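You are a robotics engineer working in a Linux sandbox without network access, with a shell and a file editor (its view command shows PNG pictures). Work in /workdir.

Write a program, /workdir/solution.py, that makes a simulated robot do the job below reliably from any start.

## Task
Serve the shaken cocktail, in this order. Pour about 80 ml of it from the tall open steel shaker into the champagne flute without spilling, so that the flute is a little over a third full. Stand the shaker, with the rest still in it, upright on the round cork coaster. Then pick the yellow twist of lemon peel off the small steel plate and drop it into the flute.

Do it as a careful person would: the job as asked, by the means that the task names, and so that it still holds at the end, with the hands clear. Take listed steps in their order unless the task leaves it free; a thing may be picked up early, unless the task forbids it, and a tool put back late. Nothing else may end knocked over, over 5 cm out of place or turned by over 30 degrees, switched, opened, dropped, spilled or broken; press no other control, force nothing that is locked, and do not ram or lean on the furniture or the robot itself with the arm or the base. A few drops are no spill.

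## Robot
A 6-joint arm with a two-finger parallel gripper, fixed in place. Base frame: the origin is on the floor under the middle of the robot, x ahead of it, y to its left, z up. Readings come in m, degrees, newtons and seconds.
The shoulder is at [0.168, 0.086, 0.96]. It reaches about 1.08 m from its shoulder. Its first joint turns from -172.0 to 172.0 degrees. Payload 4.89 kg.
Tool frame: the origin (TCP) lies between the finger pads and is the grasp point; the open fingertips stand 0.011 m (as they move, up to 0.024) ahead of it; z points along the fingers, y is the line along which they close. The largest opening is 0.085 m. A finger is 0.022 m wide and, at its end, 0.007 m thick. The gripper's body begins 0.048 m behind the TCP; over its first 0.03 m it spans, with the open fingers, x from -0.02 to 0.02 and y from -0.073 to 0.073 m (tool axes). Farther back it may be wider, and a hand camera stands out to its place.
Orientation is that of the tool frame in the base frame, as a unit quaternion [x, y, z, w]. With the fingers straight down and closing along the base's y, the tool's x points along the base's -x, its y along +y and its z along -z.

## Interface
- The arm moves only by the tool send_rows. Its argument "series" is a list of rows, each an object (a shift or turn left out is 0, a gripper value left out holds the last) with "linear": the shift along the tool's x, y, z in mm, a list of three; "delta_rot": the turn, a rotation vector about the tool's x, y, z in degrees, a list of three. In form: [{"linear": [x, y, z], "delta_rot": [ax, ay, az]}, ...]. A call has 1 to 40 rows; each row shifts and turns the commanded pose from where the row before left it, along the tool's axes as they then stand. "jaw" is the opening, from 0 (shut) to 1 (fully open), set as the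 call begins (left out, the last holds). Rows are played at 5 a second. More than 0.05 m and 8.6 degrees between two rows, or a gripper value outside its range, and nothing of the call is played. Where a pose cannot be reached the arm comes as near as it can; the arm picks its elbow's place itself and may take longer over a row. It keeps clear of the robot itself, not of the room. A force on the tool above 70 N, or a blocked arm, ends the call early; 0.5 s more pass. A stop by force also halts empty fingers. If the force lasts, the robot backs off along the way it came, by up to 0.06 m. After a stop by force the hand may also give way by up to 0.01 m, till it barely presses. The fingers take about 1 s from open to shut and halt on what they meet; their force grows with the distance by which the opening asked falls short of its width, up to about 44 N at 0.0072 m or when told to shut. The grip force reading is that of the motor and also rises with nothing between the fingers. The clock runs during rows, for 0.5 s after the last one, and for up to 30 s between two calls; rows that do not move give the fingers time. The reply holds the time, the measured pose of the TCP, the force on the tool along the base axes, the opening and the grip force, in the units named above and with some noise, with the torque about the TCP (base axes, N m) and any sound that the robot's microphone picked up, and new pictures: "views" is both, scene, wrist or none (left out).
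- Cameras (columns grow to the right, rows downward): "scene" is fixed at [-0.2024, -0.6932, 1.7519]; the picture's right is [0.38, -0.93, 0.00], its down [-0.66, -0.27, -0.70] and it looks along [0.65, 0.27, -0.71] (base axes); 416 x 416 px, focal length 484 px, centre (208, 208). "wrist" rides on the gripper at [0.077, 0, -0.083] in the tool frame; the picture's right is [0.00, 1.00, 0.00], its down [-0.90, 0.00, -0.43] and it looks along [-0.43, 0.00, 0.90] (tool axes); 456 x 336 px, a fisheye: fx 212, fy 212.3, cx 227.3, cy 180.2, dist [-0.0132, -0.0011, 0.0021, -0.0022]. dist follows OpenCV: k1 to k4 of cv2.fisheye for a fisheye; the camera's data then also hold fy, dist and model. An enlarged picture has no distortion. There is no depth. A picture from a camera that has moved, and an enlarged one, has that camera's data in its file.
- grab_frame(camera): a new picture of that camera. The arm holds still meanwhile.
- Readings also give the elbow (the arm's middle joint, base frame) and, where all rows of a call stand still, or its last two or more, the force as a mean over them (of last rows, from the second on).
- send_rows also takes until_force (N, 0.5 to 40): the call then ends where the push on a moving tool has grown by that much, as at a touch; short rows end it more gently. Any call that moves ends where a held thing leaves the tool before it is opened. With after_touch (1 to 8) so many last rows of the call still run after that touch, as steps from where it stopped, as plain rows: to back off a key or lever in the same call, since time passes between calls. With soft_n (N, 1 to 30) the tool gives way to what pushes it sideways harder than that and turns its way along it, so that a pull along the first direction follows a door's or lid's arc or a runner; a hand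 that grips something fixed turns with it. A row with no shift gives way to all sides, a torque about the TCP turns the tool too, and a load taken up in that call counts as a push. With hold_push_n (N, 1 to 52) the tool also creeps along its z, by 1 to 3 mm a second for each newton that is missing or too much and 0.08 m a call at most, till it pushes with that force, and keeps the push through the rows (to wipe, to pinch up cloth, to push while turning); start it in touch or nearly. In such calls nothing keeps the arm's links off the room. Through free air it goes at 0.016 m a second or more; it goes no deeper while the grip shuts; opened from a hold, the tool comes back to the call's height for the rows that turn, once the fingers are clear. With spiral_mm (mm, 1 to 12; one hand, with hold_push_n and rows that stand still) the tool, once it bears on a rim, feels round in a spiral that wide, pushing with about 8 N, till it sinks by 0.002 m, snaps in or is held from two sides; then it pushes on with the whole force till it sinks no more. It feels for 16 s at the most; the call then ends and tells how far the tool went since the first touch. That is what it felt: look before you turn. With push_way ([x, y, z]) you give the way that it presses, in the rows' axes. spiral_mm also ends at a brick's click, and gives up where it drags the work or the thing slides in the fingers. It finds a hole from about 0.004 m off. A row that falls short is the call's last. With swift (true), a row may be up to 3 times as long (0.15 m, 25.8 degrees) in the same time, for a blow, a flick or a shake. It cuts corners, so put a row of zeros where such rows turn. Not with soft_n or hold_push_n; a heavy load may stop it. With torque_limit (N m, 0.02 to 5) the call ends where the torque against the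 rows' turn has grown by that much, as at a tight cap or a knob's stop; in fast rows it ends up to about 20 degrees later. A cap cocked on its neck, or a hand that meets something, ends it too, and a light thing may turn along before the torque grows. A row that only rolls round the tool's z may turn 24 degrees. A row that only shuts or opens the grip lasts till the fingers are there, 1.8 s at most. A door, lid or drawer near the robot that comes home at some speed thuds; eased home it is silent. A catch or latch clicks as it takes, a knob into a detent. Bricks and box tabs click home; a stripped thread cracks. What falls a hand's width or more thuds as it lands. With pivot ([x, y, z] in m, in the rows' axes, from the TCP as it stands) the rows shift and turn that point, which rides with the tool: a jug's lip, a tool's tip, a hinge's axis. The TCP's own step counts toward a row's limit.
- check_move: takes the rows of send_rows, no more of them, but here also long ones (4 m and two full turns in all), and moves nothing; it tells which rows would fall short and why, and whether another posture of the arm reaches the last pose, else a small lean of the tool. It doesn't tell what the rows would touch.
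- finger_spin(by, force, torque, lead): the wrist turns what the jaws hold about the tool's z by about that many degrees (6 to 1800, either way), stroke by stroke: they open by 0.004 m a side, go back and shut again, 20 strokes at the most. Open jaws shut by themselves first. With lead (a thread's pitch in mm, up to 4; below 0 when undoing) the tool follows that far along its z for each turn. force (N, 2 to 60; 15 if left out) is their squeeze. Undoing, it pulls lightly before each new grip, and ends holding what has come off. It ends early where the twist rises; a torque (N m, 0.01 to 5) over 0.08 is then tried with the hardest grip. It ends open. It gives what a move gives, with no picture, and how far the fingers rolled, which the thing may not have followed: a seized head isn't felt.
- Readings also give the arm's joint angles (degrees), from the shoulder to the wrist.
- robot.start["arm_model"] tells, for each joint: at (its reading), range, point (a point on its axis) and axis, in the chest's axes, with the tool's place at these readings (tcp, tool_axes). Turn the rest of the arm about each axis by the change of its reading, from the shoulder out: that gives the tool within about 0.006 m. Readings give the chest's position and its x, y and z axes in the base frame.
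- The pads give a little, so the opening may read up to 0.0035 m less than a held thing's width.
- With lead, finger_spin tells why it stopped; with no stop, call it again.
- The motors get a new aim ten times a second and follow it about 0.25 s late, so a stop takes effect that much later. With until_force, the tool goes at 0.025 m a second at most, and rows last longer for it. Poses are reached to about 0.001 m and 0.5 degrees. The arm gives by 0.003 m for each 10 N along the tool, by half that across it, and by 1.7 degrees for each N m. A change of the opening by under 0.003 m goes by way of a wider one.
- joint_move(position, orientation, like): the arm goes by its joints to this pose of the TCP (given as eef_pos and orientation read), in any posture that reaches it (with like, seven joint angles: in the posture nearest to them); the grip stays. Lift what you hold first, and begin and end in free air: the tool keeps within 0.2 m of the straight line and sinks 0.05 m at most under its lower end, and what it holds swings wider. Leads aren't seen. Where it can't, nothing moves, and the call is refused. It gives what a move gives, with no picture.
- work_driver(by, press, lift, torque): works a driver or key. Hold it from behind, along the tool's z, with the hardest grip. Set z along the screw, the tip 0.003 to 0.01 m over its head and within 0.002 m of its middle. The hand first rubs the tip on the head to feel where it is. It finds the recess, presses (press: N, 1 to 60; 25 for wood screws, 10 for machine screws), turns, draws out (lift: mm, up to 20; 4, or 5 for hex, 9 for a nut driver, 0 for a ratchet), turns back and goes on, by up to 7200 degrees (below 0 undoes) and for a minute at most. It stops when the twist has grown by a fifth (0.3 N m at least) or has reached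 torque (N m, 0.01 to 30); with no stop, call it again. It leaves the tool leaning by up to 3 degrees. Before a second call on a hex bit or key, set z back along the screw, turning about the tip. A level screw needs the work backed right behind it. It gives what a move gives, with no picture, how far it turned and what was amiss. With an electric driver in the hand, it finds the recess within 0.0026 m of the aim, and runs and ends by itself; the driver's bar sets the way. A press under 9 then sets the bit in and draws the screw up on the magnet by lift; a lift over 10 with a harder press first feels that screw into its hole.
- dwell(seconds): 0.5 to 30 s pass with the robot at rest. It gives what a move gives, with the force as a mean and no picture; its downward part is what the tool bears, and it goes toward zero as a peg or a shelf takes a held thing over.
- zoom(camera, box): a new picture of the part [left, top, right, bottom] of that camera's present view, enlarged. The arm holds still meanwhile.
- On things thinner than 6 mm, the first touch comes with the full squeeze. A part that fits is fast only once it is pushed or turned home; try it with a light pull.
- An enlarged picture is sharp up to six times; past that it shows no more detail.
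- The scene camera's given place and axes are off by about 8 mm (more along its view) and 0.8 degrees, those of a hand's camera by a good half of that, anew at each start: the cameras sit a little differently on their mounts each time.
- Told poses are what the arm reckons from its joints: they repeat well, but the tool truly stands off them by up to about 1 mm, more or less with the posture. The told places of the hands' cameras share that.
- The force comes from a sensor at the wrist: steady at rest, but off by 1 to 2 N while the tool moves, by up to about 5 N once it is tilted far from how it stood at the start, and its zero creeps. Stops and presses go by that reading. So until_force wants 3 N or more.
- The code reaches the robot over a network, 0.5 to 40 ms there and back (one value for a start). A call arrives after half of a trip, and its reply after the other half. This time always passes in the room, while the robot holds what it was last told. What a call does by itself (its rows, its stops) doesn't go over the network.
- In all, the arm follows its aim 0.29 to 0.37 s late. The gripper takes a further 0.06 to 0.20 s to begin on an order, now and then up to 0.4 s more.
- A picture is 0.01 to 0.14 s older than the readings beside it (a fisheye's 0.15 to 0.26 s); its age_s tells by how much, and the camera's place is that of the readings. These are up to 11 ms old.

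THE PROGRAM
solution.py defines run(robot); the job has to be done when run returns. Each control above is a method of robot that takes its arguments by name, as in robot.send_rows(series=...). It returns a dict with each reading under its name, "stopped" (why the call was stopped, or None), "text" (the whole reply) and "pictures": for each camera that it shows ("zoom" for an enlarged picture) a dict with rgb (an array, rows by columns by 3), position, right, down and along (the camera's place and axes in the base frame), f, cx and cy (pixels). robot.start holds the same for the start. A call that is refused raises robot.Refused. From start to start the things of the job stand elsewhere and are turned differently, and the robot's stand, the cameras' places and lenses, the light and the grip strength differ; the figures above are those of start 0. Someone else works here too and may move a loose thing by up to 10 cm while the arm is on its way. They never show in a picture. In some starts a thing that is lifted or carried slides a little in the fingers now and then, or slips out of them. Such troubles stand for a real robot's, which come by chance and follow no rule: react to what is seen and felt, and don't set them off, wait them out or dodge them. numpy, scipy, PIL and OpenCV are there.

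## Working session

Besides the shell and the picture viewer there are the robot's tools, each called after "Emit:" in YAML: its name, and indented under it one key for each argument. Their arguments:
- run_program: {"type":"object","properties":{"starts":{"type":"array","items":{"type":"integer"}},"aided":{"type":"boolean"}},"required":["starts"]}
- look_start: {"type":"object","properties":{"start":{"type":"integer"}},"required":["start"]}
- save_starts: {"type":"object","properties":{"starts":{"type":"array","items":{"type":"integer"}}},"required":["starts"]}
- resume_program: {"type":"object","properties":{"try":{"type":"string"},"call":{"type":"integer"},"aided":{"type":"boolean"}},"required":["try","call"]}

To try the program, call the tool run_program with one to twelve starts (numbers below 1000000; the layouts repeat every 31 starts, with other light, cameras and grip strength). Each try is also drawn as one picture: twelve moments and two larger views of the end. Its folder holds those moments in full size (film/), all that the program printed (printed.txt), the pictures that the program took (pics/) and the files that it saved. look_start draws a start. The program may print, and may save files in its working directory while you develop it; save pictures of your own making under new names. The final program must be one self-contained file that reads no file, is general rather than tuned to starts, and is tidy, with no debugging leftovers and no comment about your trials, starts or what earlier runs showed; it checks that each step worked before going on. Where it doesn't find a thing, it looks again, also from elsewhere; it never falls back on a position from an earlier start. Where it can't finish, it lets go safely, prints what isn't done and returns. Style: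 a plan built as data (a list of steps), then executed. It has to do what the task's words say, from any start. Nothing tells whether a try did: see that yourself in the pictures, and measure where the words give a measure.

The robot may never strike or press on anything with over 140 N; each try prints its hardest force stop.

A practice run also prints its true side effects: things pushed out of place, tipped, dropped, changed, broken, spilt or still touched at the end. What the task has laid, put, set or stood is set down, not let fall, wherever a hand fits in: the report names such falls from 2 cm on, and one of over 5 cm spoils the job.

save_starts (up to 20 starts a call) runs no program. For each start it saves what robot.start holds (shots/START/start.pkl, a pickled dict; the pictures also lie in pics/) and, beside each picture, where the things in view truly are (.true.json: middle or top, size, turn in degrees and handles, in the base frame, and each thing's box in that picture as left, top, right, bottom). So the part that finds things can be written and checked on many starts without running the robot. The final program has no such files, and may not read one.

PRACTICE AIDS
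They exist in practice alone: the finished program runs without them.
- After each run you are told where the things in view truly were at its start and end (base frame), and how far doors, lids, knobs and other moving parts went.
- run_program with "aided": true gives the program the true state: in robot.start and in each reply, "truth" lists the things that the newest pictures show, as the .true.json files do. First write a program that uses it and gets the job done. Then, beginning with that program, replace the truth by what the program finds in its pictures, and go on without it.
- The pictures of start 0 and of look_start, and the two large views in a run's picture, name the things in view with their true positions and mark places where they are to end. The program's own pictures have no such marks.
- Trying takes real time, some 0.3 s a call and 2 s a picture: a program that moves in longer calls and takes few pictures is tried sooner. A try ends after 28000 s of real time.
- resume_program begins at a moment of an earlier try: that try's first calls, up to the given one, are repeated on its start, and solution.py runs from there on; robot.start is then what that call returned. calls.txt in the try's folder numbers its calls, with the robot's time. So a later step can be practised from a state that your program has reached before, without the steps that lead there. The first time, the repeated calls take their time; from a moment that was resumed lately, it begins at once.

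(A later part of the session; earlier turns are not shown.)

```bash
cd /workdir; cat src/30_hand.py src/40_view.py src/50_shapes.py
```

```text
# ---------------------------------------------------------------- moving the hand

FULL_OPENING = 0.085
ROWS_PER_CALL = 40


class Hand:
    """Sends moves to the robot and keeps the commanded pose and the latest readings."""

    def __init__(self, robot):
        self.robot = robot
        self.reading = robot.start
        self.aim = self.measured()
        self.at_rest = True
        self.random = np.random.default_rng(0)

    def measured(self):
        return pose_of(self.reading["eef_pos"], Rotation.from_quat(self.reading["orientation"]).as_matrix())

    def rows_through(self, poses):
        poses = np.vstack([self.aim, poses])
        axes = axes_of(poses)
        shifts = np.einsum("nji,nj->ni", axes[:-1], np.diff(poses[:, :3], axis=0)) * 1000
        turns = Rotation.from_matrix(np.swapaxes(axes[:-1], 1, 2) @ axes[1:]).as_rotvec(degrees=True)
        return [{"linear": s.tolist(), "delta_rot": t.tolist()} for s, t in zip(shifts, turns)]

    def play(self, poses, **options):
        """Goes through the poses, one to a row; gives the reason if the robot stopped early."""
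        for first in range(0, len(poses), ROWS_PER_CALL):
            part = poses[first:first + ROWS_PER_CALL]
            self.reading = self.robot.send_rows(series=self.rows_through(part), **options)
            self.aim, self.at_rest = np.array(part[-1]), False
            if self.reading["stopped"]:
                self.aim = self.measured()
                return self.reading["stopped"]
        return None

    def wait(self, seconds=0.8):
        self.reading, self.at_rest = self.robot.dwell(seconds=seconds), True

    def move(self, *corners, speed=0.2, turn_rate=35.0):
        """Goes smoothly along straight legs through the corner poses."""
        corners = np.vstack([self.aim, *corners])
        corners[:, 3] = np.unwrap(corners[:, 3], period=360)
        legs = np.diff(corners, axis=0)
        seconds = np.maximum(np.linalg.norm(legs[:, :3], axis=1) / speed, np.linalg.norm(legs[:, 3:], axis=1) / turn_rate)
        clock = np.concatenate([[0], np.cumsum(seconds + 1e-6)])
        count = int(np.ceil(5 * clock[-1])) + 3
        pace = np.minimum(np.minimum(np.arange(1, count + 1), np.arange(count, 0, -1)), 4)
        times = np.cumsum(pace) / pace.sum() * clock[-1]
        poses = np.column_stack([np.interp(times, clock, column) for column in corners.T])
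        stopped = self.play(np.vstack([poses, poses[-1]]))
        if stopped:
            raise Setback(stopped)
        if np.linalg.norm(self.measured()[:3] - self.aim[:3]) > 0.01:
            self.aim = self.measured()
            raise Setback("the arm fell short of its pose")

    def can_follow(self, poses):
        """Asks the robot whether it reaches all of a way."""
        kept = np.unique(np.linspace(0, len(poses) - 1, ROWS_PER_CALL).round().astype(int))
        return "fall short" not in self.robot.check_move(series=self.rows_through(poses[kept]))["text"]

    def find_way(self, room, goal, load=NO_LOAD, then=()):
        """A free way to the goal from which the arm can also go on through the poses `then`, or None."""
        for _ in range(2):
            way = room.route(self.aim, goal, load, self.random)
            if way is None or self.can_follow(np.vstack([way[1:], *then])):
                return way
        return None

    def travel(self, room, goals, load=NO_LOAD, **pace):
        """Goes to the first of the goals that has a free way."""
        for goal in goals[:12]:
            way = self.find_way(room, goal, load)
            if way is not None:
                return self.move(way[1:], **pace)
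        raise Setback("no free way for the arm")

    def set_opening(self, width, rows=6):
        self.play([self.aim] * rows, jaw=float(np.clip(width / FULL_OPENING, 0, 1)))
        return self.reading["opening"]


# ---------------------------------------------------------------- pictures

def line_map(rgb):
    """For each pixel, how clearly a sharp line runs through it, as a vector at twice the angle of its normal.

    A third channel is one wherever the picture tells anything.
    """
    tone = np.sqrt(rgb.astype(np.float32) + 4)
    tone = cv2.GaussianBlur(tone, (0, 0), 0.7) - cv2.GaussianBlur(tone, (0, 0), 3.0)
    across, down = cv2.Sobel(tone, cv2.CV_32F, 1, 0), cv2.Sobel(tone, cv2.CV_32F, 0, 1)
    moments = np.dstack([dot(across, across) - dot(down, down), 2 * dot(across, down), dot(across, across) + dot(down, down)])
    moments = cv2.GaussianBlur(moments, (0, 0), 0.8)
    energy = moments[..., 2]
    usual = 0.5 * energy + cv2.GaussianBlur(energy, (0, 0), 3.0) + 3 * np.median(energy) + 1e-6
    lines = np.dstack([moments[..., 0] / usual, moments[..., 1] / usual, np.ones_like(usual)])
    return np.pad(lines[2:-2, 2:-2], ((2, 2), (2, 2), (0, 0)))


@dataclass
class View:
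    """A picture with its camera: place, axes (right, down, along as columns) and lens."""
    rgb: np.ndarray
    lines: np.ndarray
    position: np.ndarray
    axes: np.ndarray
    focal: np.ndarray
    centre: np.ndarray
    fisheye: np.ndarray = None
    tool: np.ndarray = None                       # the pose of the hand, if that carries the camera
    error: np.ndarray = 0.0                       # of the mount, as far as it is allowed for

    @classmethod
    def of(cls, picture):
        axes = Rotation.from_matrix(np.column_stack([picture[k] for k in ("right", "down", "along")])).as_matrix()
        return cls(picture["rgb"], line_map(picture["rgb"]), np.array(picture["position"], float), axes,
                   np.array([picture["f"], picture.get("fy", picture["f"])]), np.array([picture["cx"], picture["cy"]]) - 0.5,
                   picture["dist"] if picture.get("model") == "fisheye" else None)

    @property
    def size(self):
        return np.array(self.rgb.shape[1::-1])

    def project(self, points):
        """Pixel (column, row) of points; those behind the camera land far outside the picture."""
        local = (points - self.position) @ self.axes
        flat = local[..., :2] / np.maximum(local[..., 2:], 1e-4)
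        if self.fisheye is not None:
            slope = np.linalg.norm(flat, axis=-1, keepdims=True) + 1e-9
            angle = np.arctan(slope)
            flat = flat / slope * angle * np.polyval([*self.fisheye[::-1], 1.0], angle ** 2)
        return flat * self.focal + self.centre

    def inside(self, pixels, margin=2):
        return ((pixels > margin) & (pixels < self.size - 1 - margin)).all(-1)

    def on_plane(self, pixels, height):
        """Where the rays through pixels of an undistorted picture meet a level plane."""
        flat = (pixels - self.centre) / self.focal
        rays = np.concatenate([flat, np.ones_like(flat[..., :1])], -1) @ self.axes.T
        return self.position + rays * (height - self.position[2]) / np.minimum(rays[..., 2:], -1e-3)

    def from_hand(self):
        """The same view in the frame of the tool that carries the camera."""
        axes = axes_of(self.tool)
        return replace(self, position=(self.position - self.tool[:3]) @ axes, axes=axes.T @ self.axes, tool=None)

    def corrected(self, error):
        """The view with an error of the mount allowed for: a shift and a turn in the frame that carries the camera."""
        frame = np.eye(3) if self.tool is None else axes_of(self.tool)
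        shift, turn = (error - self.error).reshape(2, 3) @ frame.T
        return replace(self, position=self.position + shift, axes=Rotation.from_rotvec(turn).as_matrix() @ self.axes, error=error)


def sample(image, pixels):
    """Bilinear values of an image at an array of pixels."""
    flat = pixels.reshape(-1, 2).astype(np.float32)
    padded = np.pad(flat, ((0, -len(flat) % 512), (0, 0))).reshape(-1, 512, 2)
    values = cv2.remap(image, padded, None, cv2.INTER_LINEAR)
    return values.reshape((-1,) + image.shape[2:])[:len(flat)].reshape(pixels.shape[:-1] + image.shape[2:])


AHEAD = np.array([[228.0, 130.0]])                      # where in the hand camera's picture to look
ASIDE = np.array([[85.0, 85.0], [370.0, 85.0]])         # the same with the shaker in the way


class Camera:
    """The scene camera or the hand camera, with what is known about the error of its mount."""

    def __init__(self, hand, name):
        self.hand, self.name = hand, name
        self.rides = name == "wrist"
        self.mount = View.of(hand.robot.start["pictures"][name])
        self.error = np.zeros(6)
        if self.rides:
            self.mount = replace(self.mount, tool=hand.aim).from_hand()

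    def at(self, pose):
        """The camera as it would stand at a pose of the hand."""
        view, axes = self.mount, axes_of(pose)
        if self.rides:
            view = replace(view, position=pose[:3] + axes @ view.position, axes=axes @ view.axes, tool=pose)
        return view.corrected(self.error)

    def take(self, control, **arguments):
        if self.rides and not self.hand.at_rest:
            self.hand.wait()
        view = View.of(next(iter(control(camera=self.name, **arguments)["pictures"].values())))
        return replace(self.at(self.hand.measured()), rgb=view.rgb, lines=view.lines, focal=view.focal,
                       centre=view.centre, fisheye=view.fisheye)

    def frame(self):
        return self.take(self.hand.robot.grab_frame)

    def enlarge(self, pixel, half):
        """An enlarged square part of the picture, round a pixel."""
        half = np.clip(half, self.mount.size.max() / 12, self.mount.size.min() / 2)
        column, row = np.clip(pixel, half, self.mount.size - half)
        box = [float(edge) for edge in (column - half, row - half, column + half, row + half)]
        return self.take(self.hand.robot.zoom, box=box)

    def panorama(self, pixel, half):
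        """The same in four quarters, for twice the detail."""
        middle = np.clip(pixel, half, self.mount.size - half)
        return [self.enlarge(middle + half / 2 * np.array(way), half / 2) for way in itertools.product((-1, 1), repeat=2)]

    def box_round(self, point, radius):
        """Middle and half width of the part of the picture that shows a ball."""
        whole = self.at(self.hand.aim)
        return whole.project(point), whole.focal[0] * np.arctan2(radius, np.linalg.norm(point - whole.position))

    def close_up(self, point, radius):
        return self.enlarge(*self.box_round(point, radius))

    def poses_facing(self, point, heading, pitch, distance, pixels):
        """Poses from which a point shows at one of these pixels, those nearest to the wish first."""
        grid = np.meshgrid(np.arange(-180, 180, 10), [-16, -8, 0, 8, 16], [0.85, 1.0, 1.15, 1.3, 1.5], range(len(pixels)))
        turn, tip, scale, which = (values.ravel() for values in grid)
        flat = (pixels - self.mount.centre) / self.mount.focal
        angle = np.linalg.norm(flat, axis=1, keepdims=True)
        sights = np.hstack([flat / angle * np.sin(angle), np.cos(angle)]) @ self.mount.axes.T
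        poses = pose_placing(self.mount.position + distance * scale[:, None] * sights[which], point, heading + turn, pitch + tip)
        return poses[np.argsort((turn / 40) ** 2 + (tip / 10) ** 2 + (np.log(scale) / 0.2) ** 2)]
# ---------------------------------------------------------------- round things in pictures

@dataclass(frozen=True)
class Shape:
    """An upright round thing by the lines that it shows, each given by (radius, height) in millimetres."""
    name: str
    radius: float
    height: float
    rims: tuple                                   # whole rings
    wall: tuple = ()                              # its outline; of the first point's ring the near side shows
    clear: float = 0.3                            # the match from which on it counts as seen

    @property
    def middle(self):
        return self.height / 2 * UP

    @property
    def cylinders(self):
        """Radius and top of a few cylinders that together hold the thing."""
        corners = [(r / 1000 + 0.001, h / 1000) for r, h in self.rims + self.wall]
        return [(r, h + 0.005) for r, h in corners if not any(a > r - 0.001 and b > h for a, b in corners)]

    def outline(self, foot, eye, count):
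        """Points and tangents of the lines that the thing shows to an eye, and which of them are seen."""
        toward = eye - foot
        span = np.hypot(toward[..., 0], toward[..., 1])[..., None]
        facing = np.arctan2(toward[..., 1], toward[..., 0])[..., None]
        parts = []
        for r, h in np.array(self.rims) / 1000:
            angle = 0 * facing + np.linspace(0, 2 * np.pi, count, endpoint=False)
            parts.append((r, h, angle, np.ones(angle.shape, bool), None))
        if self.wall:
            wall = np.array(self.wall) / 1000
            length = np.concatenate([[0], np.cumsum(np.linalg.norm(np.diff(wall, axis=0), axis=1))])
            marks = np.linspace(0, length[-1], count // 2 + 1)
            r, h = (np.interp(marks, length, column) for column in wall.T)
            r, h, slope = (r[1:] + r[:-1]) / 2, (h[1:] + h[:-1]) / 2, np.diff(r) / np.diff(h)
            cosine = (r + slope * (toward[..., 2:] - h)) / (span + 1e-6)
            for side in (-1, 1):
                parts.append((r, h, facing + side * np.arccos(np.clip(cosine, -1, 1)), np.abs(cosine) < 1, slope))
            angle = facing + np.linspace(-1.1, 1.1, count // 3)
            parts.append((*wall[0], angle, np.broadcast_to(cosine[..., :1] < 0.8, angle.shape), None))
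        points, tangents = [], []
        for r, h, angle, _, slope in parts:
            cos, sin, zero = np.cos(angle), np.sin(angle), np.zeros_like(angle)
            points.append(foot[..., None, :] + np.stack([r * cos, r * sin, zero + h], -1))
            tangents.append(np.stack([-sin, cos, zero], -1) if slope is None else
                            unit(np.cross(np.stack([cos, sin, zero - slope], -1), points[-1] - eye)))
        return np.concatenate(points, -2), np.concatenate(tangents, -2), np.concatenate([p[3] for p in parts], -1)


SHAKER = Shape("shaker", 0.047, 0.176, ((46.6, 175), (42, 170)), ((33.5, 3), (32, 25), (38.7, 140)), 0.32)
FLUTE = Shape("flute", 0.027, 0.143, ((20.8, 142.5),), ((23.5, 14), (26, 28), (26.5, 50), (24, 90), (21, 142)), 0.24)
COASTER = Shape("coaster", 0.05, 0.006, ((50.2, 3),), clear=0.5)
PLATE = Shape("plate", 0.062, 0.012, ((61, 10.5), (45.5, 2)), clear=0.42)
BOTTLE = Shape("bottle", 0.046, 0.232, ((17.5, 227),), ((45.5, 12), (45.5, 156), (34, 178)), 0.3)
JIGGER = Shape("jigger", 0.026, 0.076, ((26.2, 76),), ((24, 0), (9, 33), (26, 76)), 0.35)


def line_samples(view, points, tangents):
    """Pixels of points on lines, and what the line map holds where such a line runs."""
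    pixels = view.project(points)
    way = unit(view.project(points + 0.001 * tangents) - pixels + 1e-9)
    return pixels, np.stack([way[..., 1] ** 2 - way[..., 0] ** 2, -2 * way[..., 0] * way[..., 1]], -1)


def line_match(look, points, tangents):
    """How well the views of a look show each set of lines, up to about 1."""
    found = shown = 0
    for view in look:
        pixels, expected = line_samples(view, points, tangents)
        lines = sample(view.lines, pixels)
        found, shown = found + dot(lines[..., :2], expected).mean(-1), shown + lines[..., 2].mean(-1)
    return found / np.maximum(shown, 0.7)


def square(reach, step):
    """Evenly spaced offsets from -reach to reach."""
    return np.linspace(-reach, reach, 2 * int(np.ceil(reach / step)) + 1)


def grid(centre, marks):
    return centre + np.stack(np.meshgrid(marks, marks, [0.0], indexing="ij"), -1)[:, :, 0]


def match_map(look, shape, centre, marks, count=24):
    """How well the views of a look show the shape, up to about 1, for a square of foot points round a centre.

    The outline is worked out on a coarse grid and interpolated in between.
    """
    knots = square(marks[-1], 0.02)
    blend = np.maximum(1 - np.abs(marks[:, None] - knots) / (knots[1] - knots[0]), 0).astype(np.float32)
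    found, shown = np.zeros((2, len(marks), len(marks)), np.float32)
    for view in look:
        points, tangents, seen = shape.outline(grid(centre, knots), view.position, count)
        pixels, expected = line_samples(view, points, tangents)
        in_view = ndimage.binary_dilation(view.inside(pixels, -30).any(-1))
        if not in_view.any():
            continue
        rows, columns = (slice(used[0], used[-1] + 1) for used in (np.flatnonzero(blend @ in_view.any(axis)) for axis in (1, 0)))
        weight = (seen / np.maximum(seen.sum(-1, keepdims=True), 1))[..., None]
        fields = np.concatenate([pixels, expected * weight, weight], -1).transpose(2, 3, 0, 1)
        for field in np.ascontiguousarray(fields, np.float32):
            column, row, first, second, share = blend[rows] @ field @ blend[columns].T
            lines = cv2.remap(view.lines, column, row, cv2.INTER_LINEAR)
            found[rows, columns] += lines[..., 0] * first + lines[..., 1] * second
            shown[rows, columns] += lines[..., 2] * share
    return found / np.maximum(shown, 0.7)


def best_place(looks, shape, centre, reach, step=0.002, slack=0.0, others=None, count=24):
    """The foot point near a centre that suits the looks best, and its mean match.

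    The looks may disagree by `slack`; places taken by other things are left out.
    """
    marks = square(reach, step)
    feet = grid(centre, marks)
    width = 2 * int(round(slack / step)) + 1
    score = np.mean([ndimage.maximum_filter(match_map(look, shape, centre, marks, count), width) for look in looks], 0)
    for other, foot in (others or {}).items():
        score[np.linalg.norm((feet - foot)[..., :2], axis=-1) < 0.75 * (shape.radius + other.radius)] = -1
    top = score > score.max() - 1e-6
    return feet[top].mean(0), float(score.max())


def fit(look, shape, foot, reach):
    """The exact foot point of a thing that stands about here, and its match."""
    foot, _ = best_place([look], shape, foot, reach, 0.001)
    return best_place([look], shape, foot, 0.0015, 0.00015, count=60)


def find_fingertip(looks, side):
    """The end of an open finger's light upper face in the tool's frame: where it is, where it seems to be, and its match."""
    inner, outer, tip = side * 0.0441, side * 0.0492, np.array([0.011, side * 0.0466, 0.0084])
    lines = [([tip[0], y, z], [0, 0, 1]) for y in (inner, outer) for z in np.linspace(-0.015, 0.006, 12)]
    lines += [([tip[0], y, tip[2]], [0, 1, 0]) for y in np.linspace(inner, outer, 10)]
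    points, tangents = np.array(lines).transpose(1, 0, 2)
    shift = np.zeros(3)
    for reach, step in [(0.02, 0.0003), (0.0004, 0.00005)]:
        shifts = shift + grid(0.0, square(reach, step)).reshape(-1, 3)[:, [2, 0, 1]]
        score = np.mean([line_match([view.from_hand() for view in look], shifts[:, None] + points, tangents) for look in looks], 0)
        shift = shifts[score.argmax()]
    return tip, tip + shift, score.max()
```

```bash
cd /workdir; cat src/55_chart.py src/60_grip.py src/70_job.py
```

```text
# ---------------------------------------------------------------- where the things stand

BAR_HEIGHT = 0.92                                 # nominal; measured along with the cameras
UNCERTAINTY = np.array([0.004] * 3 + [0.006] * 3 + [0.01] * 3 + [0.014] * 3 + [0.0015])    # of both mounts and the counter
LANDMARKS = (PLATE, COASTER, JIGGER, SHAKER, BOTTLE)


class Chart:
    """The places of the things, and the errors of the cameras as found from seeing them from several sides."""

    def __init__(self, eye, scene):
        self.eye, self.scene = eye, scene
        self.surface = BAR_HEIGHT
        self.places = {}                          # shape: foot point

    def trued(self, look):
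        return [view.corrected((self.scene if view.tool is None else self.eye).error) for view in look]

    def search(self, shape, looks, centre, reach, **options):
        """Enters a thing where the looks show it best, if they show it clearly."""
        others = {other: foot for other, foot in self.places.items() if other is not shape}
        foot, match = best_place([self.trued(look) for look in looks], shape, np.append(centre[:2], self.surface),
                                 reach, others=others, **options)
        if match > shape.clear:
            self.places[shape] = foot
        return match > shape.clear

    def sightings(self, looks, reach):
        """Yields (shape, view, pixel, point): the fingertips and the middles of the things' rims as each look shows them."""
        hand_looks = [look for look in looks if look[0].tool is not None]
        view = hand_looks[0][0]
        for side in (-1, 1):
            tip, seen, match = find_fingertip(hand_looks, side)
            if match > 0.5:
                yield None, view, view.from_hand().project(seen), view.tool[:3] + axes_of(view.tool) @ tip
        for look, (shape, foot) in itertools.product(looks, self.places.items()):
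            seen, match = fit(look, shape, foot, reach * (3 if look[0].tool is None else 1))
            rim = shape.rims[0][1] / 1000 * UP
            if match > shape.clear:
                yield shape, look[0], look[0].project(seen + rim), foot + rim

    def adjust(self, sightings):
        """Finds the errors of the cameras, the counter's height and the places with which the sightings agree."""
        def shifts_of(values):
            rise = BAR_HEIGHT + values[12] - self.surface
            return {shape: np.append(shift, rise) for shape, shift in zip(self.places, values[13:].reshape(-1, 2))}

        def misfit(values):
            rows, shifts = [values[:13] / UNCERTAINTY, values[13:] / 0.05], shifts_of(values)
            for shape, view, pixel, point in sightings:
                view = view.corrected(values[6:12] if view.tool is None else values[:6])
                spread = 0.0015 if shape is None else 0.003          # radians
                rows.append((view.project(point + shifts.get(shape, 0)) - pixel) / view.focal / spread)
            return np.concatenate(rows)

        guess = np.concatenate([self.eye.error, self.scene.error, [self.surface - BAR_HEIGHT], np.zeros(2 * len(self.places))])
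        values = optimize.least_squares(misfit, guess, loss="soft_l1", x_scale=0.001).x
        self.places = {shape: self.places[shape] + shift for shape, shift in shifts_of(values).items()}
        self.eye.error, self.scene.error, self.surface = values[:6], values[6:12], BAR_HEIGHT + values[12]

    def true_up(self, looks):
        for reach in (0.018, 0.005):
            self.adjust(list(self.sightings([self.trued(look) for look in looks], reach)))
# ---------------------------------------------------------------- the shaker in the hand

BEAD_RADIUS, BEAD_THICKNESS, BEAD_HEIGHT = 0.0458, 0.0024, 0.1748       # of the shaker's rolled rim


def axis_in_hand(upright):
    """The way that is up in the tool's frame when the hand has this pitch."""
    return level_way(upright)[..., [0, 2, 1]] * [1, 1, -1]


@dataclass
class Grip:
    """How the shaker sits in the hand: its rim's middle in the tool's frame, and the pitch that holds it upright."""
    rim: np.ndarray
    upright: float

    @property
    def lip(self):
        return self.rim + BEAD_RADIUS * axis_in_hand(self.upright - 90)

    def at_height(self, height):
        return self.rim + (height - BEAD_HEIGHT) * axis_in_hand(self.upright)

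    @property
    def depth(self):
        """How far beyond the TCP the shaker's axis passes."""
        return self.rim[2] + self.rim[0] * np.tan(np.radians(self.upright))

    @property
    def load(self):
        return np.array([[*self.at_height(h), r] for h, r in [(0.02, 0.04), (0.065, 0.04), (0.11, 0.043), (0.16, 0.05)]])

    def seen_in(self, view):
        """The grip that a picture of the hand camera shows, sought round this one, and its match."""
        view = view.from_hand()

        def match(grips, count):
            angle = np.linspace(0, 2 * np.pi, count, endpoint=False)[:, None]
            ahead, aside = axis_in_hand(grips[:, 3:] - 90), np.array([0, 1, 0])
            ring = grips[:, None, :3] + BEAD_RADIUS * (np.cos(angle) * ahead + np.sin(angle) * aside)
            tangents = np.cos(angle) * aside - np.sin(angle) * ahead
            across = BEAD_THICKNESS / 2 * unit(np.cross(tangents, ring - view.position))
            return np.mean([line_match([view], ring + side * across, tangents) for side in (-1, 1)], 0)

        def around(grips, reaches, steps):
            offsets = itertools.product(*[square(reach, step) for reach, step in zip(reaches, steps)])
            return (grips[:, None] + np.array(list(offsets))).reshape(-1, 4)

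        grips = around(np.array([[self.rim[0], 0, self.rim[2], self.upright + 3]]), (0.016, 0, 0.016, 15), (0.0008, 1, 0.0008, 2.5))
        grips = around(grips[np.argsort(-match(grips, 36))[:12]], (0.0006, 0.0006, 0.0006, 1.5), (0.0003, 0.0006, 0.0003, 0.5))
        grips = around(grips[np.argsort(-match(grips, 72))[:6]], (0.0002, 0.0003, 0.0002, 0.5), (0.0001, 0.0003, 0.0001, 0.25))
        scores = match(grips, 120)
        best = grips[scores.argmax()]
        return Grip(best[:3], best[3]), scores.max()
# ---------------------------------------------------------------- the job

HEADINGS = np.arange(-180.0, 180.0, 5.0)
GRASP_HEIGHT = 0.11
GRASP_PITCHES = (28.0, 32.0, 36.0)                              # a flat hand reaches deepest round the shaker
CARRY_HEIGHT = 0.165                                            # of the shaker's foot: over the flute's rim
RISES = (CARRY_HEIGHT, 0.11, 0.06)
COASTER_TOP = 0.006
LIP_RADIUS, LIP_BEFORE_AXIS, LIP_OVER_MOUTH = 0.046, 0.008, 0.012
HOVER_TILT = 68.0
FINGERTIP = 0.023                                               # beyond the TCP, when nearly shut
DROP_PITCHES = (30.0, 38.0, 46.0)                               # a flat hand holds the twist edge down


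class Bartender:
    def __init__(self, robot):
        self.hand = Hand(robot)
        self.eye, self.scene = Camera(self.hand, "wrist"), Camera(self.hand, "scene")
        self.base = np.array(robot.start["chest position"]) + robot.start["arm_model"]["point"][0]
        self.surface = 0.92
        self.places = {}
        self.known_places = []
        self.grip = None

    @property
    def load(self):
        return NO_LOAD if self.grip is None else self.grip.load

    def room(self, without=None, lowest=0.0):
        cylinders = [(*foot[:2], radius, foot[2] + top) for shape, foot in self.places.items()
                     if shape is not without for radius, top in shape.cylinders]
        return Room(self.base, self.surface, cylinders, self.known_places, lowest)

    def pace(self):
        return {} if self.grip is None else {"speed": 0.12, "turn_rate": 25.0}

    def go_and_face(self, room, point, heading, pitch, distance):
        """Goes to where the hand camera has a free view of a point."""
        poses = self.eye.poses_facing(point, heading, pitch, distance, AHEAD if self.grip is None else ASIDE)
        self.hand.travel(room, poses[room.clearance(poses[:, None], self.load) > 0.025][::3], self.load, **self.pace())

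    def choices(self, path, ranges, target):
        """The options for which a path to the target is free, the roomiest and handiest first.

        An option is a heading and one value of each further range, whose early values are preferred.
        """
        options = np.array(list(itertools.product(*ranges)), float)
        rank = np.indices([len(values) for values in ranges])[1:].sum(0).ravel()
        paths = path(*options.T)
        gaps = self.room(without=target, lowest=-0.06).clearance(between(paths, 5), self.load)
        turn = (stance_of(self.base, paths[:, 0]) - stance_of(self.base, self.hand.aim))[:, 3]
        cost = 10 * np.exp(-gaps / 0.015) + np.abs(turn) / 200 + 0.5 * rank
        order = [i for i in np.argsort(cost) if gaps[i] > 0.005]
        if not order:
            raise Setback(f"no room for the hand at the {target.name}")
        return options[order]

    def begin(self, path, ranges, target):
        """Travels to the beginning of the path with the best of the options, and gives that option."""
        for option in self.choices(path, ranges, target)[:24:2]:
            corners = path(*option)
            way = self.hand.find_way(self.room(), corners[0], self.load, then=[between(corners, 4)])
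            if way is not None:
                self.hand.move(way[1:], **self.pace())
                return option
        raise Setback(f"no free way to the {target.name}")

    # ------------------------------------------------------------ the shaker

    def grasp_path(self, heading, rise, pitch):
        beyond = np.multiply.outer((pitch - GRASP_PITCHES[0]) * 0.0009, UP)       # keeps the palm off the wall
        middle = self.places[SHAKER] + GRASP_HEIGHT * UP
        before, grasp = (pose_placing(beyond + back * UP, middle, heading, pitch) for back in (0.075, 0))
        return np.stack([raised(before, rise - 0.04), before, grasp, raised(grasp, rise)], -2)

    def pick_up_shaker(self):
        self.hand.set_opening(FULL_OPENING)
        option = self.begin(self.grasp_path, (HEADINGS, RISES, GRASP_PITCHES), SHAKER)
        for corner, speed in [(1, 0.12), (2, 0.06)]:
            self.confirm(SHAKER)
            self.hand.move(self.grasp_path(*option)[corner], speed=speed)
        if not 0.068 < self.hand.set_opening(0, rows=8) < 0.081:
            raise Setback("the fingers missed the shaker")
        self.measure_grip()
        lifted = self.grasp_path(*option)[3]
        del self.places[SHAKER]
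        self.hand.move(lifted, speed=0.08)
        self.measure_grip()

    def pour_pose(self, heading, tilt, lowered):
        """The shaker's lip over the flute: close over its mouth, or so high that the whole shaker clears it."""
        high = CARRY_HEIGHT + SHAKER.height * np.cos(np.radians(tilt + 4.5))
        lip = (self.places[FLUTE] - LIP_BEFORE_AXIS * level_way(heading)
               + (FLUTE.height + LIP_OVER_MOUTH if lowered else high) * UP)
        return pose_placing(self.grip.lip, lip, heading, self.grip.upright + tilt)

    def pour_path(self, heading):
        stages = [(30, False), (50, False), (HOVER_TILT, False), (HOVER_TILT + 4, True), (90, True)]
        return np.stack([self.pour_pose(heading, *stage) for stage in stages], -2)

    def glance_at(self, shape, heading):
        self.go_and_face(self.room(), self.places[shape] + shape.height / 2 * UP, heading, self.grip.upright + 30, 0.36)
        self.confirm(shape)

    def pour(self):
        self.glance_at(FLUTE, self.choices(self.pour_path, (HEADINGS,), FLUTE)[0, 0])
        heading, = self.begin(self.pour_path, (HEADINGS,), FLUTE)
        self.hand.move(self.pour_path(heading)[1:3], speed=0.1, turn_rate=14)
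        self.measure_grip()
        self.confirm_mouth()
        self.hand.move(self.pour_path(heading)[3], speed=0.04, turn_rate=4)
        self.dose(heading)
        self.hand.move(self.pour_pose(heading, HOVER_TILT, True), turn_rate=10)
        self.hand.wait(2.0)
        self.hand.move(self.pour_path(heading)[2::-1], speed=0.1, turn_rate=14)

    def stand_path(self, heading, rise):
        down = pose_placing(self.grip.at_height(0), self.places[COASTER] + COASTER_TOP * UP, heading, self.grip.upright)
        back = shifted(down, -0.075 * axes_of(down)[..., 2])
        return np.stack([raised(down, rise), raised(down, 0.03), back, raised(back, rise - 0.04)], -2)

    def touch_down(self, depth):
        """Lowers the hand until it meets something, by `depth` at the most."""
        steps = np.arange(0.001, depth, 0.001)
        return self.hand.play(raised(np.tile(self.hand.aim, (len(steps), 1)), -steps), until_force=4)

    def stand_shaker(self):
        self.glance_at(COASTER, self.choices(self.stand_path, (HEADINGS, RISES), COASTER)[0, 0])
        option = self.begin(self.stand_path, (HEADINGS, RISES), COASTER)
        self.measure_grip()
        path = self.stand_path(*option)
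        self.hand.move(path[1], speed=0.08)
        self.watch(COASTER)
        self.hand.move(raised(path[1], -0.018), speed=0.08)
        self.note(self.touch_down(0.024), raised(path[1], -0.03))
        self.hand.set_opening(FULL_OPENING, rows=8)
        self.grip = None
        self.places[SHAKER] = self.places[COASTER] + COASTER_TOP * UP
        self.hand.move(path[2], speed=0.06)
        self.confirm(SHAKER)
        self.hand.move(path[3], speed=0.12)
        self.confirm(SHAKER)

    # ------------------------------------------------------------ the twist

    def twist_path(self, turn, pitch):
        middle, heading = self.twist
        touch = pose_placing(np.array([0, 0, FINGERTIP - 0.004]), middle, heading + turn, pitch)
        return np.stack([raised(touch, 0.07), raised(touch, 0.012)], -2)

    def pick_up_twist(self):
        self.go_and_face(self.room(), self.twist[0], self.twist[1], 70, 0.28)
        self.confirm_twist()
        self.hand.set_opening(0.046)
        option = self.begin(self.twist_path, ((0, 180), (90, 80, 100, 70, 110)), PLATE)
        self.confirm_twist()
        above, near = self.twist_path(*option)
        self.hand.move(near, speed=0.08)
        self.note(self.touch_down(0.026), raised(near, -0.012))
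        self.hand.move(raised(self.hand.measured(), 0.004))
        self.note(self.hand.set_opening(0.021, rows=8), raised(near, -0.012))
        self.hand.move(above, speed=0.08)
        self.measure_twist()

    def drop_path(self, heading, pitch):
        mouth = self.places[FLUTE] + (FLUTE.height + 0.016) * UP
        drop = pose_placing(self.twist_in_hand, mouth, heading, pitch)
        return np.stack([shifted(drop, rise * UP - back * level_way(heading)) for rise, back in [(0.10, 0.10), (0.03, 0.035), (0, 0)]], -2)

    def drop_twist(self):
        option = self.begin(self.drop_path, (HEADINGS, DROP_PITCHES), FLUTE)
        for corner in (1, 2):
            self.confirm(FLUTE)
            self.hand.move(self.drop_path(*option)[corner], speed=0.06)
        self.measure_twist()
        self.hand.set_opening(0.05, rows=10)
        self.measure_twist()
        self.hand.move(self.drop_path(*option)[1::-1], speed=0.08)
        self.confirm(FLUTE)
```

```bash
cd /workdir; cat dev/rec.py dev/e6.py dev/lib.py dev/show.py; ls dev runs
```

```text
# ---- development recorder
import pickle, time, traceback
LOG=[]; TRUTH={}; TAG=['']
def _truth(reply):
    for t in reply.get('truth') or []: TRUTH[t['name']]=t
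def _log(hand,camera,reply,err=None):
    _truth(reply); r=hand.reading
    LOG.append(dict(cam=camera,pic=next(iter(reply['pictures'].values())),tool=hand.measured() if camera=='wrist' else None,aim=hand.aim.copy(),err=err,truth=reply.get('truth'),tag=TAG[0],clock=reply.get('clock',r['clock']),opening=r['opening'],grip_force=r['grip_force']))
_take=Camera.take
def _rec(self,control,**k):
    def c(**kk):
        reply=control(**kk); _log(self.hand,self.name,reply,self.error.copy()); return reply
    return _take(self,c,**k)
Camera.take=_rec
def dump(robot,**k): pickle.dump(dict(start=dict(robot.start),log=LOG,**k),open('log.pkl','wb'))
NAMES={SHAKER:'cocktail shaker',FLUTE:'champagne flute',COASTER:'coaster'}
VERBOSE=__name__=='__main__'
class Aided(Bartender):
    def true(self,sh): return np.array([*TRUTH[NAMES[sh]]['centre'][:2],0.92])
    def begin(self,path,opts,target):
        o=super().begin(path,opts,target); g=self.room(without=target,lowest=-0.06).clearance(between(path(*o),5),self.load)
        if target is SHAKER: self.pitch=o[2]
        if VERBOSE or g<0.015: print(target.name[:3],o[1:].round(2).tolist(),round(g*1e3),end='|')
        return o
    def note(self,x,pose): pass
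    def survey(self):
        _truth(self.hand.robot.start)
        tw=TRUTH['lemon twist']; Rz=Rotation.from_euler('z',tw['yaw'],degrees=True).as_matrix()[:2,:2]
        f=lambda x,y: np.append(np.array(tw['centre'][:2])+Rz@(np.array([x,y])-[0.568,-0.659]),0.92)
        P={sh:self.true(sh) for sh in NAMES}; P.update({BOTTLE:f(.174,-.428),JIGGER:f(.381,-.495),PLATE:f(.57,-.66)})
        self.statics=[(*f(x,y)[:2],r,0.92+h) for x,y,r,h in [(.81,-.45,.07,.11),(-.162,-.598,.154,.125),(.97,-.44,.06,.3),(.922,-.54,.05,.15),(-.06,-.428,.045,.08),(-.46,-.5,.11,.36)]]
        self.twist=(np.array(tw['centre']),tw['yaw'])
        TAG[0]='scene'; self.scene.panorama(np.array([208,208]),208)
        ctr=np.mean([P[s] for s in (SHAKER,COASTER,PLATE,BOTTLE,JIGGER)],0)+0.06*UP+[*self.hand.random.normal(0,0.015,2),0]
        rho=np.degrees(np.arctan2(*(ctr-self.base)[1::-1]))
        for n,(dh,pitch) in enumerate([(-90,45),(-20,52),(80,48)]):
            TAG[0]=f'survey{n}'
            if n==2: self.places={s:P[s] for s in (BOTTLE,SHAKER)}
            self.go_and_face(self.room(lowest=0.22 if n<2 else 0.14),ctr+0.02*level_way(rho),rho+dh,pitch,0.5)
            self.eye.panorama(np.array([228,130]),120)
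            if VERBOSE: print(np.round([wrap(self.hand.aim[3]-rho),self.hand.aim[4],np.linalg.norm(self.eye.at(self.hand.aim).position-ctr)*100]).astype(int),end='')
        self.places=P; self.known_places=[p.copy() for p in P.values()]
        TAG[0]='verify'; self.eye.close_up(P[FLUTE]+0.07*UP,0.09)
    def confirm(self,sh):
        self.eye.close_up(self.places[sh]+sh.height/2*UP,max(sh.height/2,sh.radius)+0.03); self.check(sh)
    def check(self,sh):
        p=self.true(sh); d=np.linalg.norm(p[:2]-self.places[sh][:2])
        if d>0.004: print(TAG[0],'MOVED',sh.name,round(d,3),self.hand.reading['clock'],end='|')
        self.places[sh][:2]=p[:2]
        if d>0.02: raise Setback('moved')
    def watch(self,sh):
        self.scene.close_up(self.places[sh],0.17); self.check(sh)
    def confirm_mouth(self):
        self.eye.enlarge(np.array([228,50]),50); self.check(FLUTE)
    def measure_grip(self):
        self.eye.frame(); t=TRUTH['cocktail shaker']; p=self.hand.measured(); A=axes_of(p)
        c=(np.array(t['centre'])-p[:3])@A; up=p[4]-t['tilt'] if p[4]>50 else self.grip.upright if self.grip else self.pitch
        g=Grip(np.zeros(3),up); g.rim=c*[1,0,1]+0.088*g.axis
        if self.grip is not None and np.linalg.norm(g.rim-self.grip.rim)>0.002: print(TAG[0],'slid',((g.rim-self.grip.rim)*1e3).round().astype(int),round(up,1),t['tilt'],end='|')
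        self.grip=g
    def dose(self,heading):
        for tilt in [77,79.5,81.3,82.3]:
            TAG[0]=f'pour{tilt}'
            self.hand.move(self.pour_pose(heading,tilt,True),turn_rate=2); self.hand.wait(3)
            self.eye.enlarge(np.array([228,50]),50); self.scene.close_up(self.places[FLUTE]+0.07*UP,0.1)
        self.eye.frame()
    def confirm_twist(self):
        self.eye.close_up(self.twist[0],0.07); t=TRUTH['lemon twist']; d=np.linalg.norm(np.array(t['centre'])-self.twist[0])
        self.twist=(np.array(t['centre']),t['yaw'])
        if d>0.004: print(TAG[0],'MOVED twist',round(d,3),end='|')
        if d>0.02: raise Setback('moved')
    def measure_twist(self):
        p=self.hand.measured(); A=axes_of(p); self.eye.close_up(p[:3]+0.02*A[:,2],0.035)
        self.twist_in_hand=np.array([0,0,0.020])
    def final(self):
        self.scene.close_up(self.places[FLUTE]+0.07*UP,0.1)
def run(robot):
    try:
        b=Aided(robot); worst=[1]; play=b.hand.play
        def watched(poses,**k):
            if VERBOSE:
                J,C=posture(b.base,np.array(poses))
                for n,(x,y,r,t) in zip(['pail','tray','pump','mixer','lid','bucket'],b.statics):
                    g=cylinder_gap(C[...,0]-x,C[...,1]-y,C[...,2]-t,r)-LINK_RADII; i=np.unravel_index(g.argmin(),g.shape)
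                    if g.min()<worst[0]: worst[:]=[g.min(),n,TAG[0],i[1],np.linalg.norm((C[i]-b.base)[:2]).round(2),(C[i][2]-0.92).round(2)]
            return play(poses,**k)
        b.hand.play=watched
        for name in ['survey','pick_up_shaker','pour','stand_shaker','pick_up_twist','drop_twist','final']:
            for k in range(3):
                TAG[0]=name
                try: getattr(b,name)(); break
                except Setback as e:
                    print('SETBACK',name,str(e)[:150],b.hand.reading['clock'],end='|')
                    if str(e)!='moved': b.scene.close_up(b.hand.aim[:3],0.2); b.eye.frame(); return
        if VERBOSE or worst[0]<0.015: print('statics',round(worst[0]*1e3),*worst[1:],end=' ')
    except Exception: traceback.print_exc()
    finally: dump(robot)
import glob,pickle,json,sys,time
sys.path.insert(0,'/workdir/dev')
from show import sheet
for _f in sorted(glob.glob('/workdir/src/*.py')): exec(compile(open(_f).read(),_f,'exec'))
np.set_printoptions(precision=4,suppress=True,linewidth=170)
def truth_of(s):
    T={}
    for cam in ['scene','wrist']:
        for t in json.load(open(f'/workdir/shots/{s%31}/pics/000_{cam}.true.json'))['things']: T[t['name']]=t
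    P={n.split()[-1]:np.array(T[n]['centre'][:2]) for n in ['cocktail shaker','champagne flute','coaster','lemon twist']}
    tw=T['lemon twist']; Rz=Rotation.from_euler('z',tw['yaw'],degrees=True).as_matrix()[:2,:2]
    for n,xy in dict(bottle=(.174,-.428),jigger=(.381,-.495),plate=(.57,-.66),lid=(-.06,-.428),tray=(-.162,-.598),pail=(.81,-.45),mixer=(.922,-.54)).items():
        P[n]=P['twist']+Rz@(np.array(xy)-[0.568,-0.659])
    return P
def load(run):
    d=pickle.load(open(f'/workdir/runs/{run}/log.pkl','rb')); V=[]
    class R: start=d['start']
    h=Hand(R); d['cams']={n:Camera(h,n) for n in ('wrist','scene')}
    for e in d['log']:
        v=View.of(e['pic']); V.append((e['tag'],replace(d['cams'][e['cam']].at(e['tool'] if e['tool'] is not None else e['aim']),rgb=v.rgb,lines=v.lines,focal=v.focal,centre=v.centre,fisheye=v.fisheye)))
    return V,truth_of(int(run.split('start')[1])),d
def unwrap(v,xy,H,Rm,k=3):
    h=np.arange(H,-15,-1/k)[:,None]/1000; r=np.arange(-Rm,Rm,1/k)[None,:]/1000
    d=np.append(np.array(xy)-v.position[:2],0); D=np.linalg.norm(d); d/=D; n=np.array([d[1],-d[0],0])
    P=np.append(xy,0.92)+h[...,None]*UP+(r*np.sqrt(1-(r/D)**2))[...,None]*n-(r*r/D)[...,None]*d
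    u=v.project(P).astype(np.float32); im=cv2.remap(v.rgb,u[...,0],u[...,1],cv2.INTER_CUBIC)
    im=(255*(im/255.)**0.6).astype(np.uint8)
    for y in range(0,H,20): cv2.line(im,(0,int((H-y)*k)),(12,int((H-y)*k)),(0,255,0)); cv2.putText(im,str(y),(14,int((H-y)*k)+4),0,0.35,(0,255,0))
    for x in range(-Rm//10*10+10,Rm,10):
        for y in range(0,H,10): im[int((H-y)*k)-1:int((H-y)*k)+1,int((x+Rm)*k)]=(255,0,0)
    return im
RUNS=sorted((p.split('/')[-2] for p in glob.glob('/workdir/runs/018_*/log.pkl')),key=lambda r:int(r.split('start')[1]))
def raw(e):
    return View.of(e['pic'],e['tool'])
def tru(e,name):
    for t in e['truth'] or []:
        if name in t['name'] and 'cap' not in t['name'] and (name!='bottle' or 'gin' in t['name']): return t
def loadc(run):
    V,T,d=load(run); we,se,surf,P=pickle.load(open(f'/workdir/runs/{run}/cal.pkl','rb')); d['cams']['wrist'].error=we; d['cams']['scene'].error=se
    return [v.corrected(se if v.tool is None else we) for _,v in V],T,d,surf,P
def pic(run,i,g=0.7): 
    im=pickle.load(open(f'/workdir/runs/{run}/log.pkl','rb'))['log'][i]['pic']['rgb']; return (255*(im/255.)**g).astype(np.uint8)
import pickle,sys,numpy as np,cv2
def sheet(ims,path,cols=3,size=None):
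    h=max(i.shape[0] for i in ims); w=max(i.shape[1] for i in ims)
    ims=[np.pad(i,((0,h-i.shape[0]),(0,w-i.shape[1]),(0,0))) for i in ims]
    while len(ims)%cols: ims.append(ims[0]*0)
    im=np.vstack([np.hstack(ims[i:i+cols]) for i in range(0,len(ims),cols)])
    if size: im=cv2.resize(im,None,fx=size,fy=size,interpolation=cv2.INTER_AREA)
    cv2.imwrite(path,im[:,:,::-1])
if __name__=='__main__':
    L=pickle.load(open(sys.argv[1]+'/log.pkl','rb')); L=L['log'] if isinstance(L,dict) else L
    idx=eval(sys.argv[2]) if len(sys.argv)>2 else range(len(L))
    ims=[]
    for i in idx:
        im=L[i]['pic']['rgb'].copy(); cv2.putText(im,f"{i} {L[i]['tag']}",(4,16),0,0.5,(0,255,0),1); ims.append(im)
    sheet(ims,'v/s.png',int(sys.argv[3]) if len(sys.argv)>3 else 3,float(sys.argv[4]) if len(sys.argv)>4 else None)
dev:
base.py
e1.py
e2.py
e3.py
e4.py
e4b.py
e5.py
e6.py
e7.py
e8.py
e9.py
fake.py
feas.py
feas2.py
feas3.py
feas4.py
kin.py
lib.py
p1.py
p2.py
p3.py
p4.py
p5.py
prof.py
q1.py
q10.py
q11.py
q12.py
q13.py
q14.py
q15.py
q16.py
q2.py
q3.py
q4.py
q5.py
q6.py
q7.py
q8.py
q9.py
rec.py
sheet.py
show.py
t1.py
t2.py
t3.py
t4.py
t5.py
t6.py
t7.py
true_err.pkl
world.py

runs:
002_start1
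004_start0
005_start0
006_start0
007_start20
008_start20
009_start0
010_start1
010_start10
010_start14
010_start15
010_start17
010_start2
010_start22
010_start7
011_start0
012_start1
012_start10
012_start14
012_start15
012_start17
012_start2
012_start22
012_start7
013_start17
013_start7
014_start6
015_start32
015_start37
015_start38
015_start48
016_start37
016_start48
016_start62
016_start65
017_start37
017_start48
018_start102
018_start103
018_start105
018_start109
018_start110
018_start111
018_start114
018_start120
018_start94
018_start96
018_start97
018_start98
```

```bash
cd /workdir; cat dev/q7.py dev/q16.py dev/fake.py
```

```text
exec(open('/workdir/dev/lib.py').read())
def E(p,t): return '%3.1f'%np.linalg.norm((p[:2]-t[:2])*1e3)
def EH(p,t,v): 
    d=np.append(p[:2]-t[:2],0)*1e3; return '%4.1f,%4.1f'%(d@level_way(v.tool[3]),d@level_way(v.tool[3]+90))
for run in RUNS[int(sys.argv[1])::2]:
    V,T,d=load(run); ctr=np.append(np.mean([T[n] for n in ['shaker','coaster','plate','bottle','jigger']],0),0.92); t=time.time()
    looks=[[v for _,v in V[4*k:4*k+4]] for k in range(4)]; ch=Chart(d['cams']['wrist'],d['cams']['scene'])
    for sh in LANDMARKS: ch.search(sh,looks[1:3],ctr,0.4,slack=0.008)
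    ch.true_up(looks); ch.search(FLUTE,looks,ctr,0.4,slack=0.002)
    out=[]
    for i,sh in [(16,FLUTE),(17,SHAKER),(18,SHAKER),(21,FLUTE),(23,FLUTE),(33,COASTER)]:
        if i<len(V) and V[i][1].tool is not None: v=ch.trued([V[i][1]]); p,m=fit(v,sh,ch.places[sh],0.012); out.append('%d(%2d) %s'%(i,m*100,EH(p,T[sh.name],v[0])))
    print(run[9:].rjust(3),'dz %4.1f'%((ch.surface-0.92)*1e3),' '.join(sh.name[:2]+' '+E(p,T[sh.name]) for sh,p in ch.places.items()),'|',*out,round(time.time()-t))
    pickle.dump((ch.eye.error,ch.scene.error,ch.surface,{s.name:p for s,p in ch.places.items()}),open(f'/workdir/runs/{run}/cal.pkl','wb'))
exec(open('/workdir/dev/lib.py').read())
for run in RUNS[int(sys.argv[1])::2]:
    V,T,d,surf,P=loadc(run); g=None; out=[]; t0=time.time(); n=0
    for i in [19,20,22,32,34]:
        if i>=len(V) or V[i].fisheye is None: continue
        v=V[i]; t=tru(d['log'][i],'shaker'); A=axes_of(v.tool)
        if g is None: g=Grip(A.T@(np.append(T['shaker'],0.92+BEAD_HEIGHT)-v.tool[:3]),v.tool[4])
        g,m=g.seen_in(v); n+=1; c=(np.array(t['centre'])-v.tool[:3])@A; e=(g.at_height(0.088)-c)*1e3
        out.append('%d(%2d) u%.1f tilt %.1f/%d d%.0f e%s'%(i,m*100,g.upright,v.tool[4]-g.upright,t['tilt'],g.depth*1e3,e.round().astype(int)))
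    print(run[9:],' | '.join(out),round((time.time()-t0)/n,1))
"""kinematic dry run of solution.py without the simulator"""
import sys,pickle,json,numpy as np,os
ns={'__name__':'__main__'}; exec(compile(open('/workdir/solution.py').read(),'/workdir/solution.py','exec'),ns); Rot=ns['Rotation']
class Fake:
    def __init__(s,n):
        s.start=pickle.load(open(f'/workdir/shots/{n}/start.pkl','rb')); T=[]
        for cam in ['scene','wrist']: T+=json.load(open(f'/workdir/shots/{n}/pics/000_{cam}.true.json'))['things']
        s.T={t['name']:t for t in T}; s.start['truth']=list(s.T.values()); s.p=np.array(s.start['eef_pos']); s.R=Rot.from_quat(s.start['orientation']).as_matrix(); s.t=0; s.open=0.085; s.held=None
    def rep(s,camera='wrist'):
        if s.held:
            n,c,a=s.held; s.T[n]['centre']=(s.p+s.R@c).tolist(); s.T[n]['tilt']=round(np.degrees(np.arccos(min(1,(s.R@a)[2]))),1)
        return dict(s.start,eef_pos=s.p.tolist(),orientation=Rot.from_matrix(s.R).as_quat().tolist(),clock=round(s.t,1),opening=s.open,pictures={camera:s.start['pictures'][camera]})
    def send_rows(s,series,jaw=None,until_force=None,**k):
        if jaw is not None:
            s.rep(); s.open=jaw*0.085; s.held=None
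            if jaw<0.3:
                n='cocktail shaker' if jaw==0 else 'lemon twist'; s.open=0.075 if jaw==0 else 0.025
                s.held=(n,(np.array(s.T[n]['centre'])-s.p)@s.R,s.R[2].copy())
        for r in series[:12 if until_force else 99]:
            assert np.linalg.norm(r['linear'])<50 and np.linalg.norm(r['delta_rot'])<8.6,r
            s.p=s.p+s.R@np.array(r['linear'])/1000; s.R=s.R@Rot.from_rotvec(r['delta_rot'],degrees=True).as_matrix(); s.t+=0.2
        return dict(s.rep(),stopped='touch' if until_force else None)
    def zoom(s,camera,**k): return s.rep(camera)
    def dwell(s,seconds): s.t+=seconds; return s.rep()
    grab_frame=zoom
    def check_move(s,**k): return {'text':'ok'}
os.chdir('/tmp')
for n in eval(sys.argv[1]):
    print('\nstart',n,end=' '); f=Fake(n); ns['LOG'].clear(); ns['run'](f); print('T',round(f.t))
```

```bash
cd /workdir; python dev/show.py runs/018_start94 "[22,23,24,26,28,30,25,27,29,31,38,39]" 4 0.8
```

```text
(no output)
```

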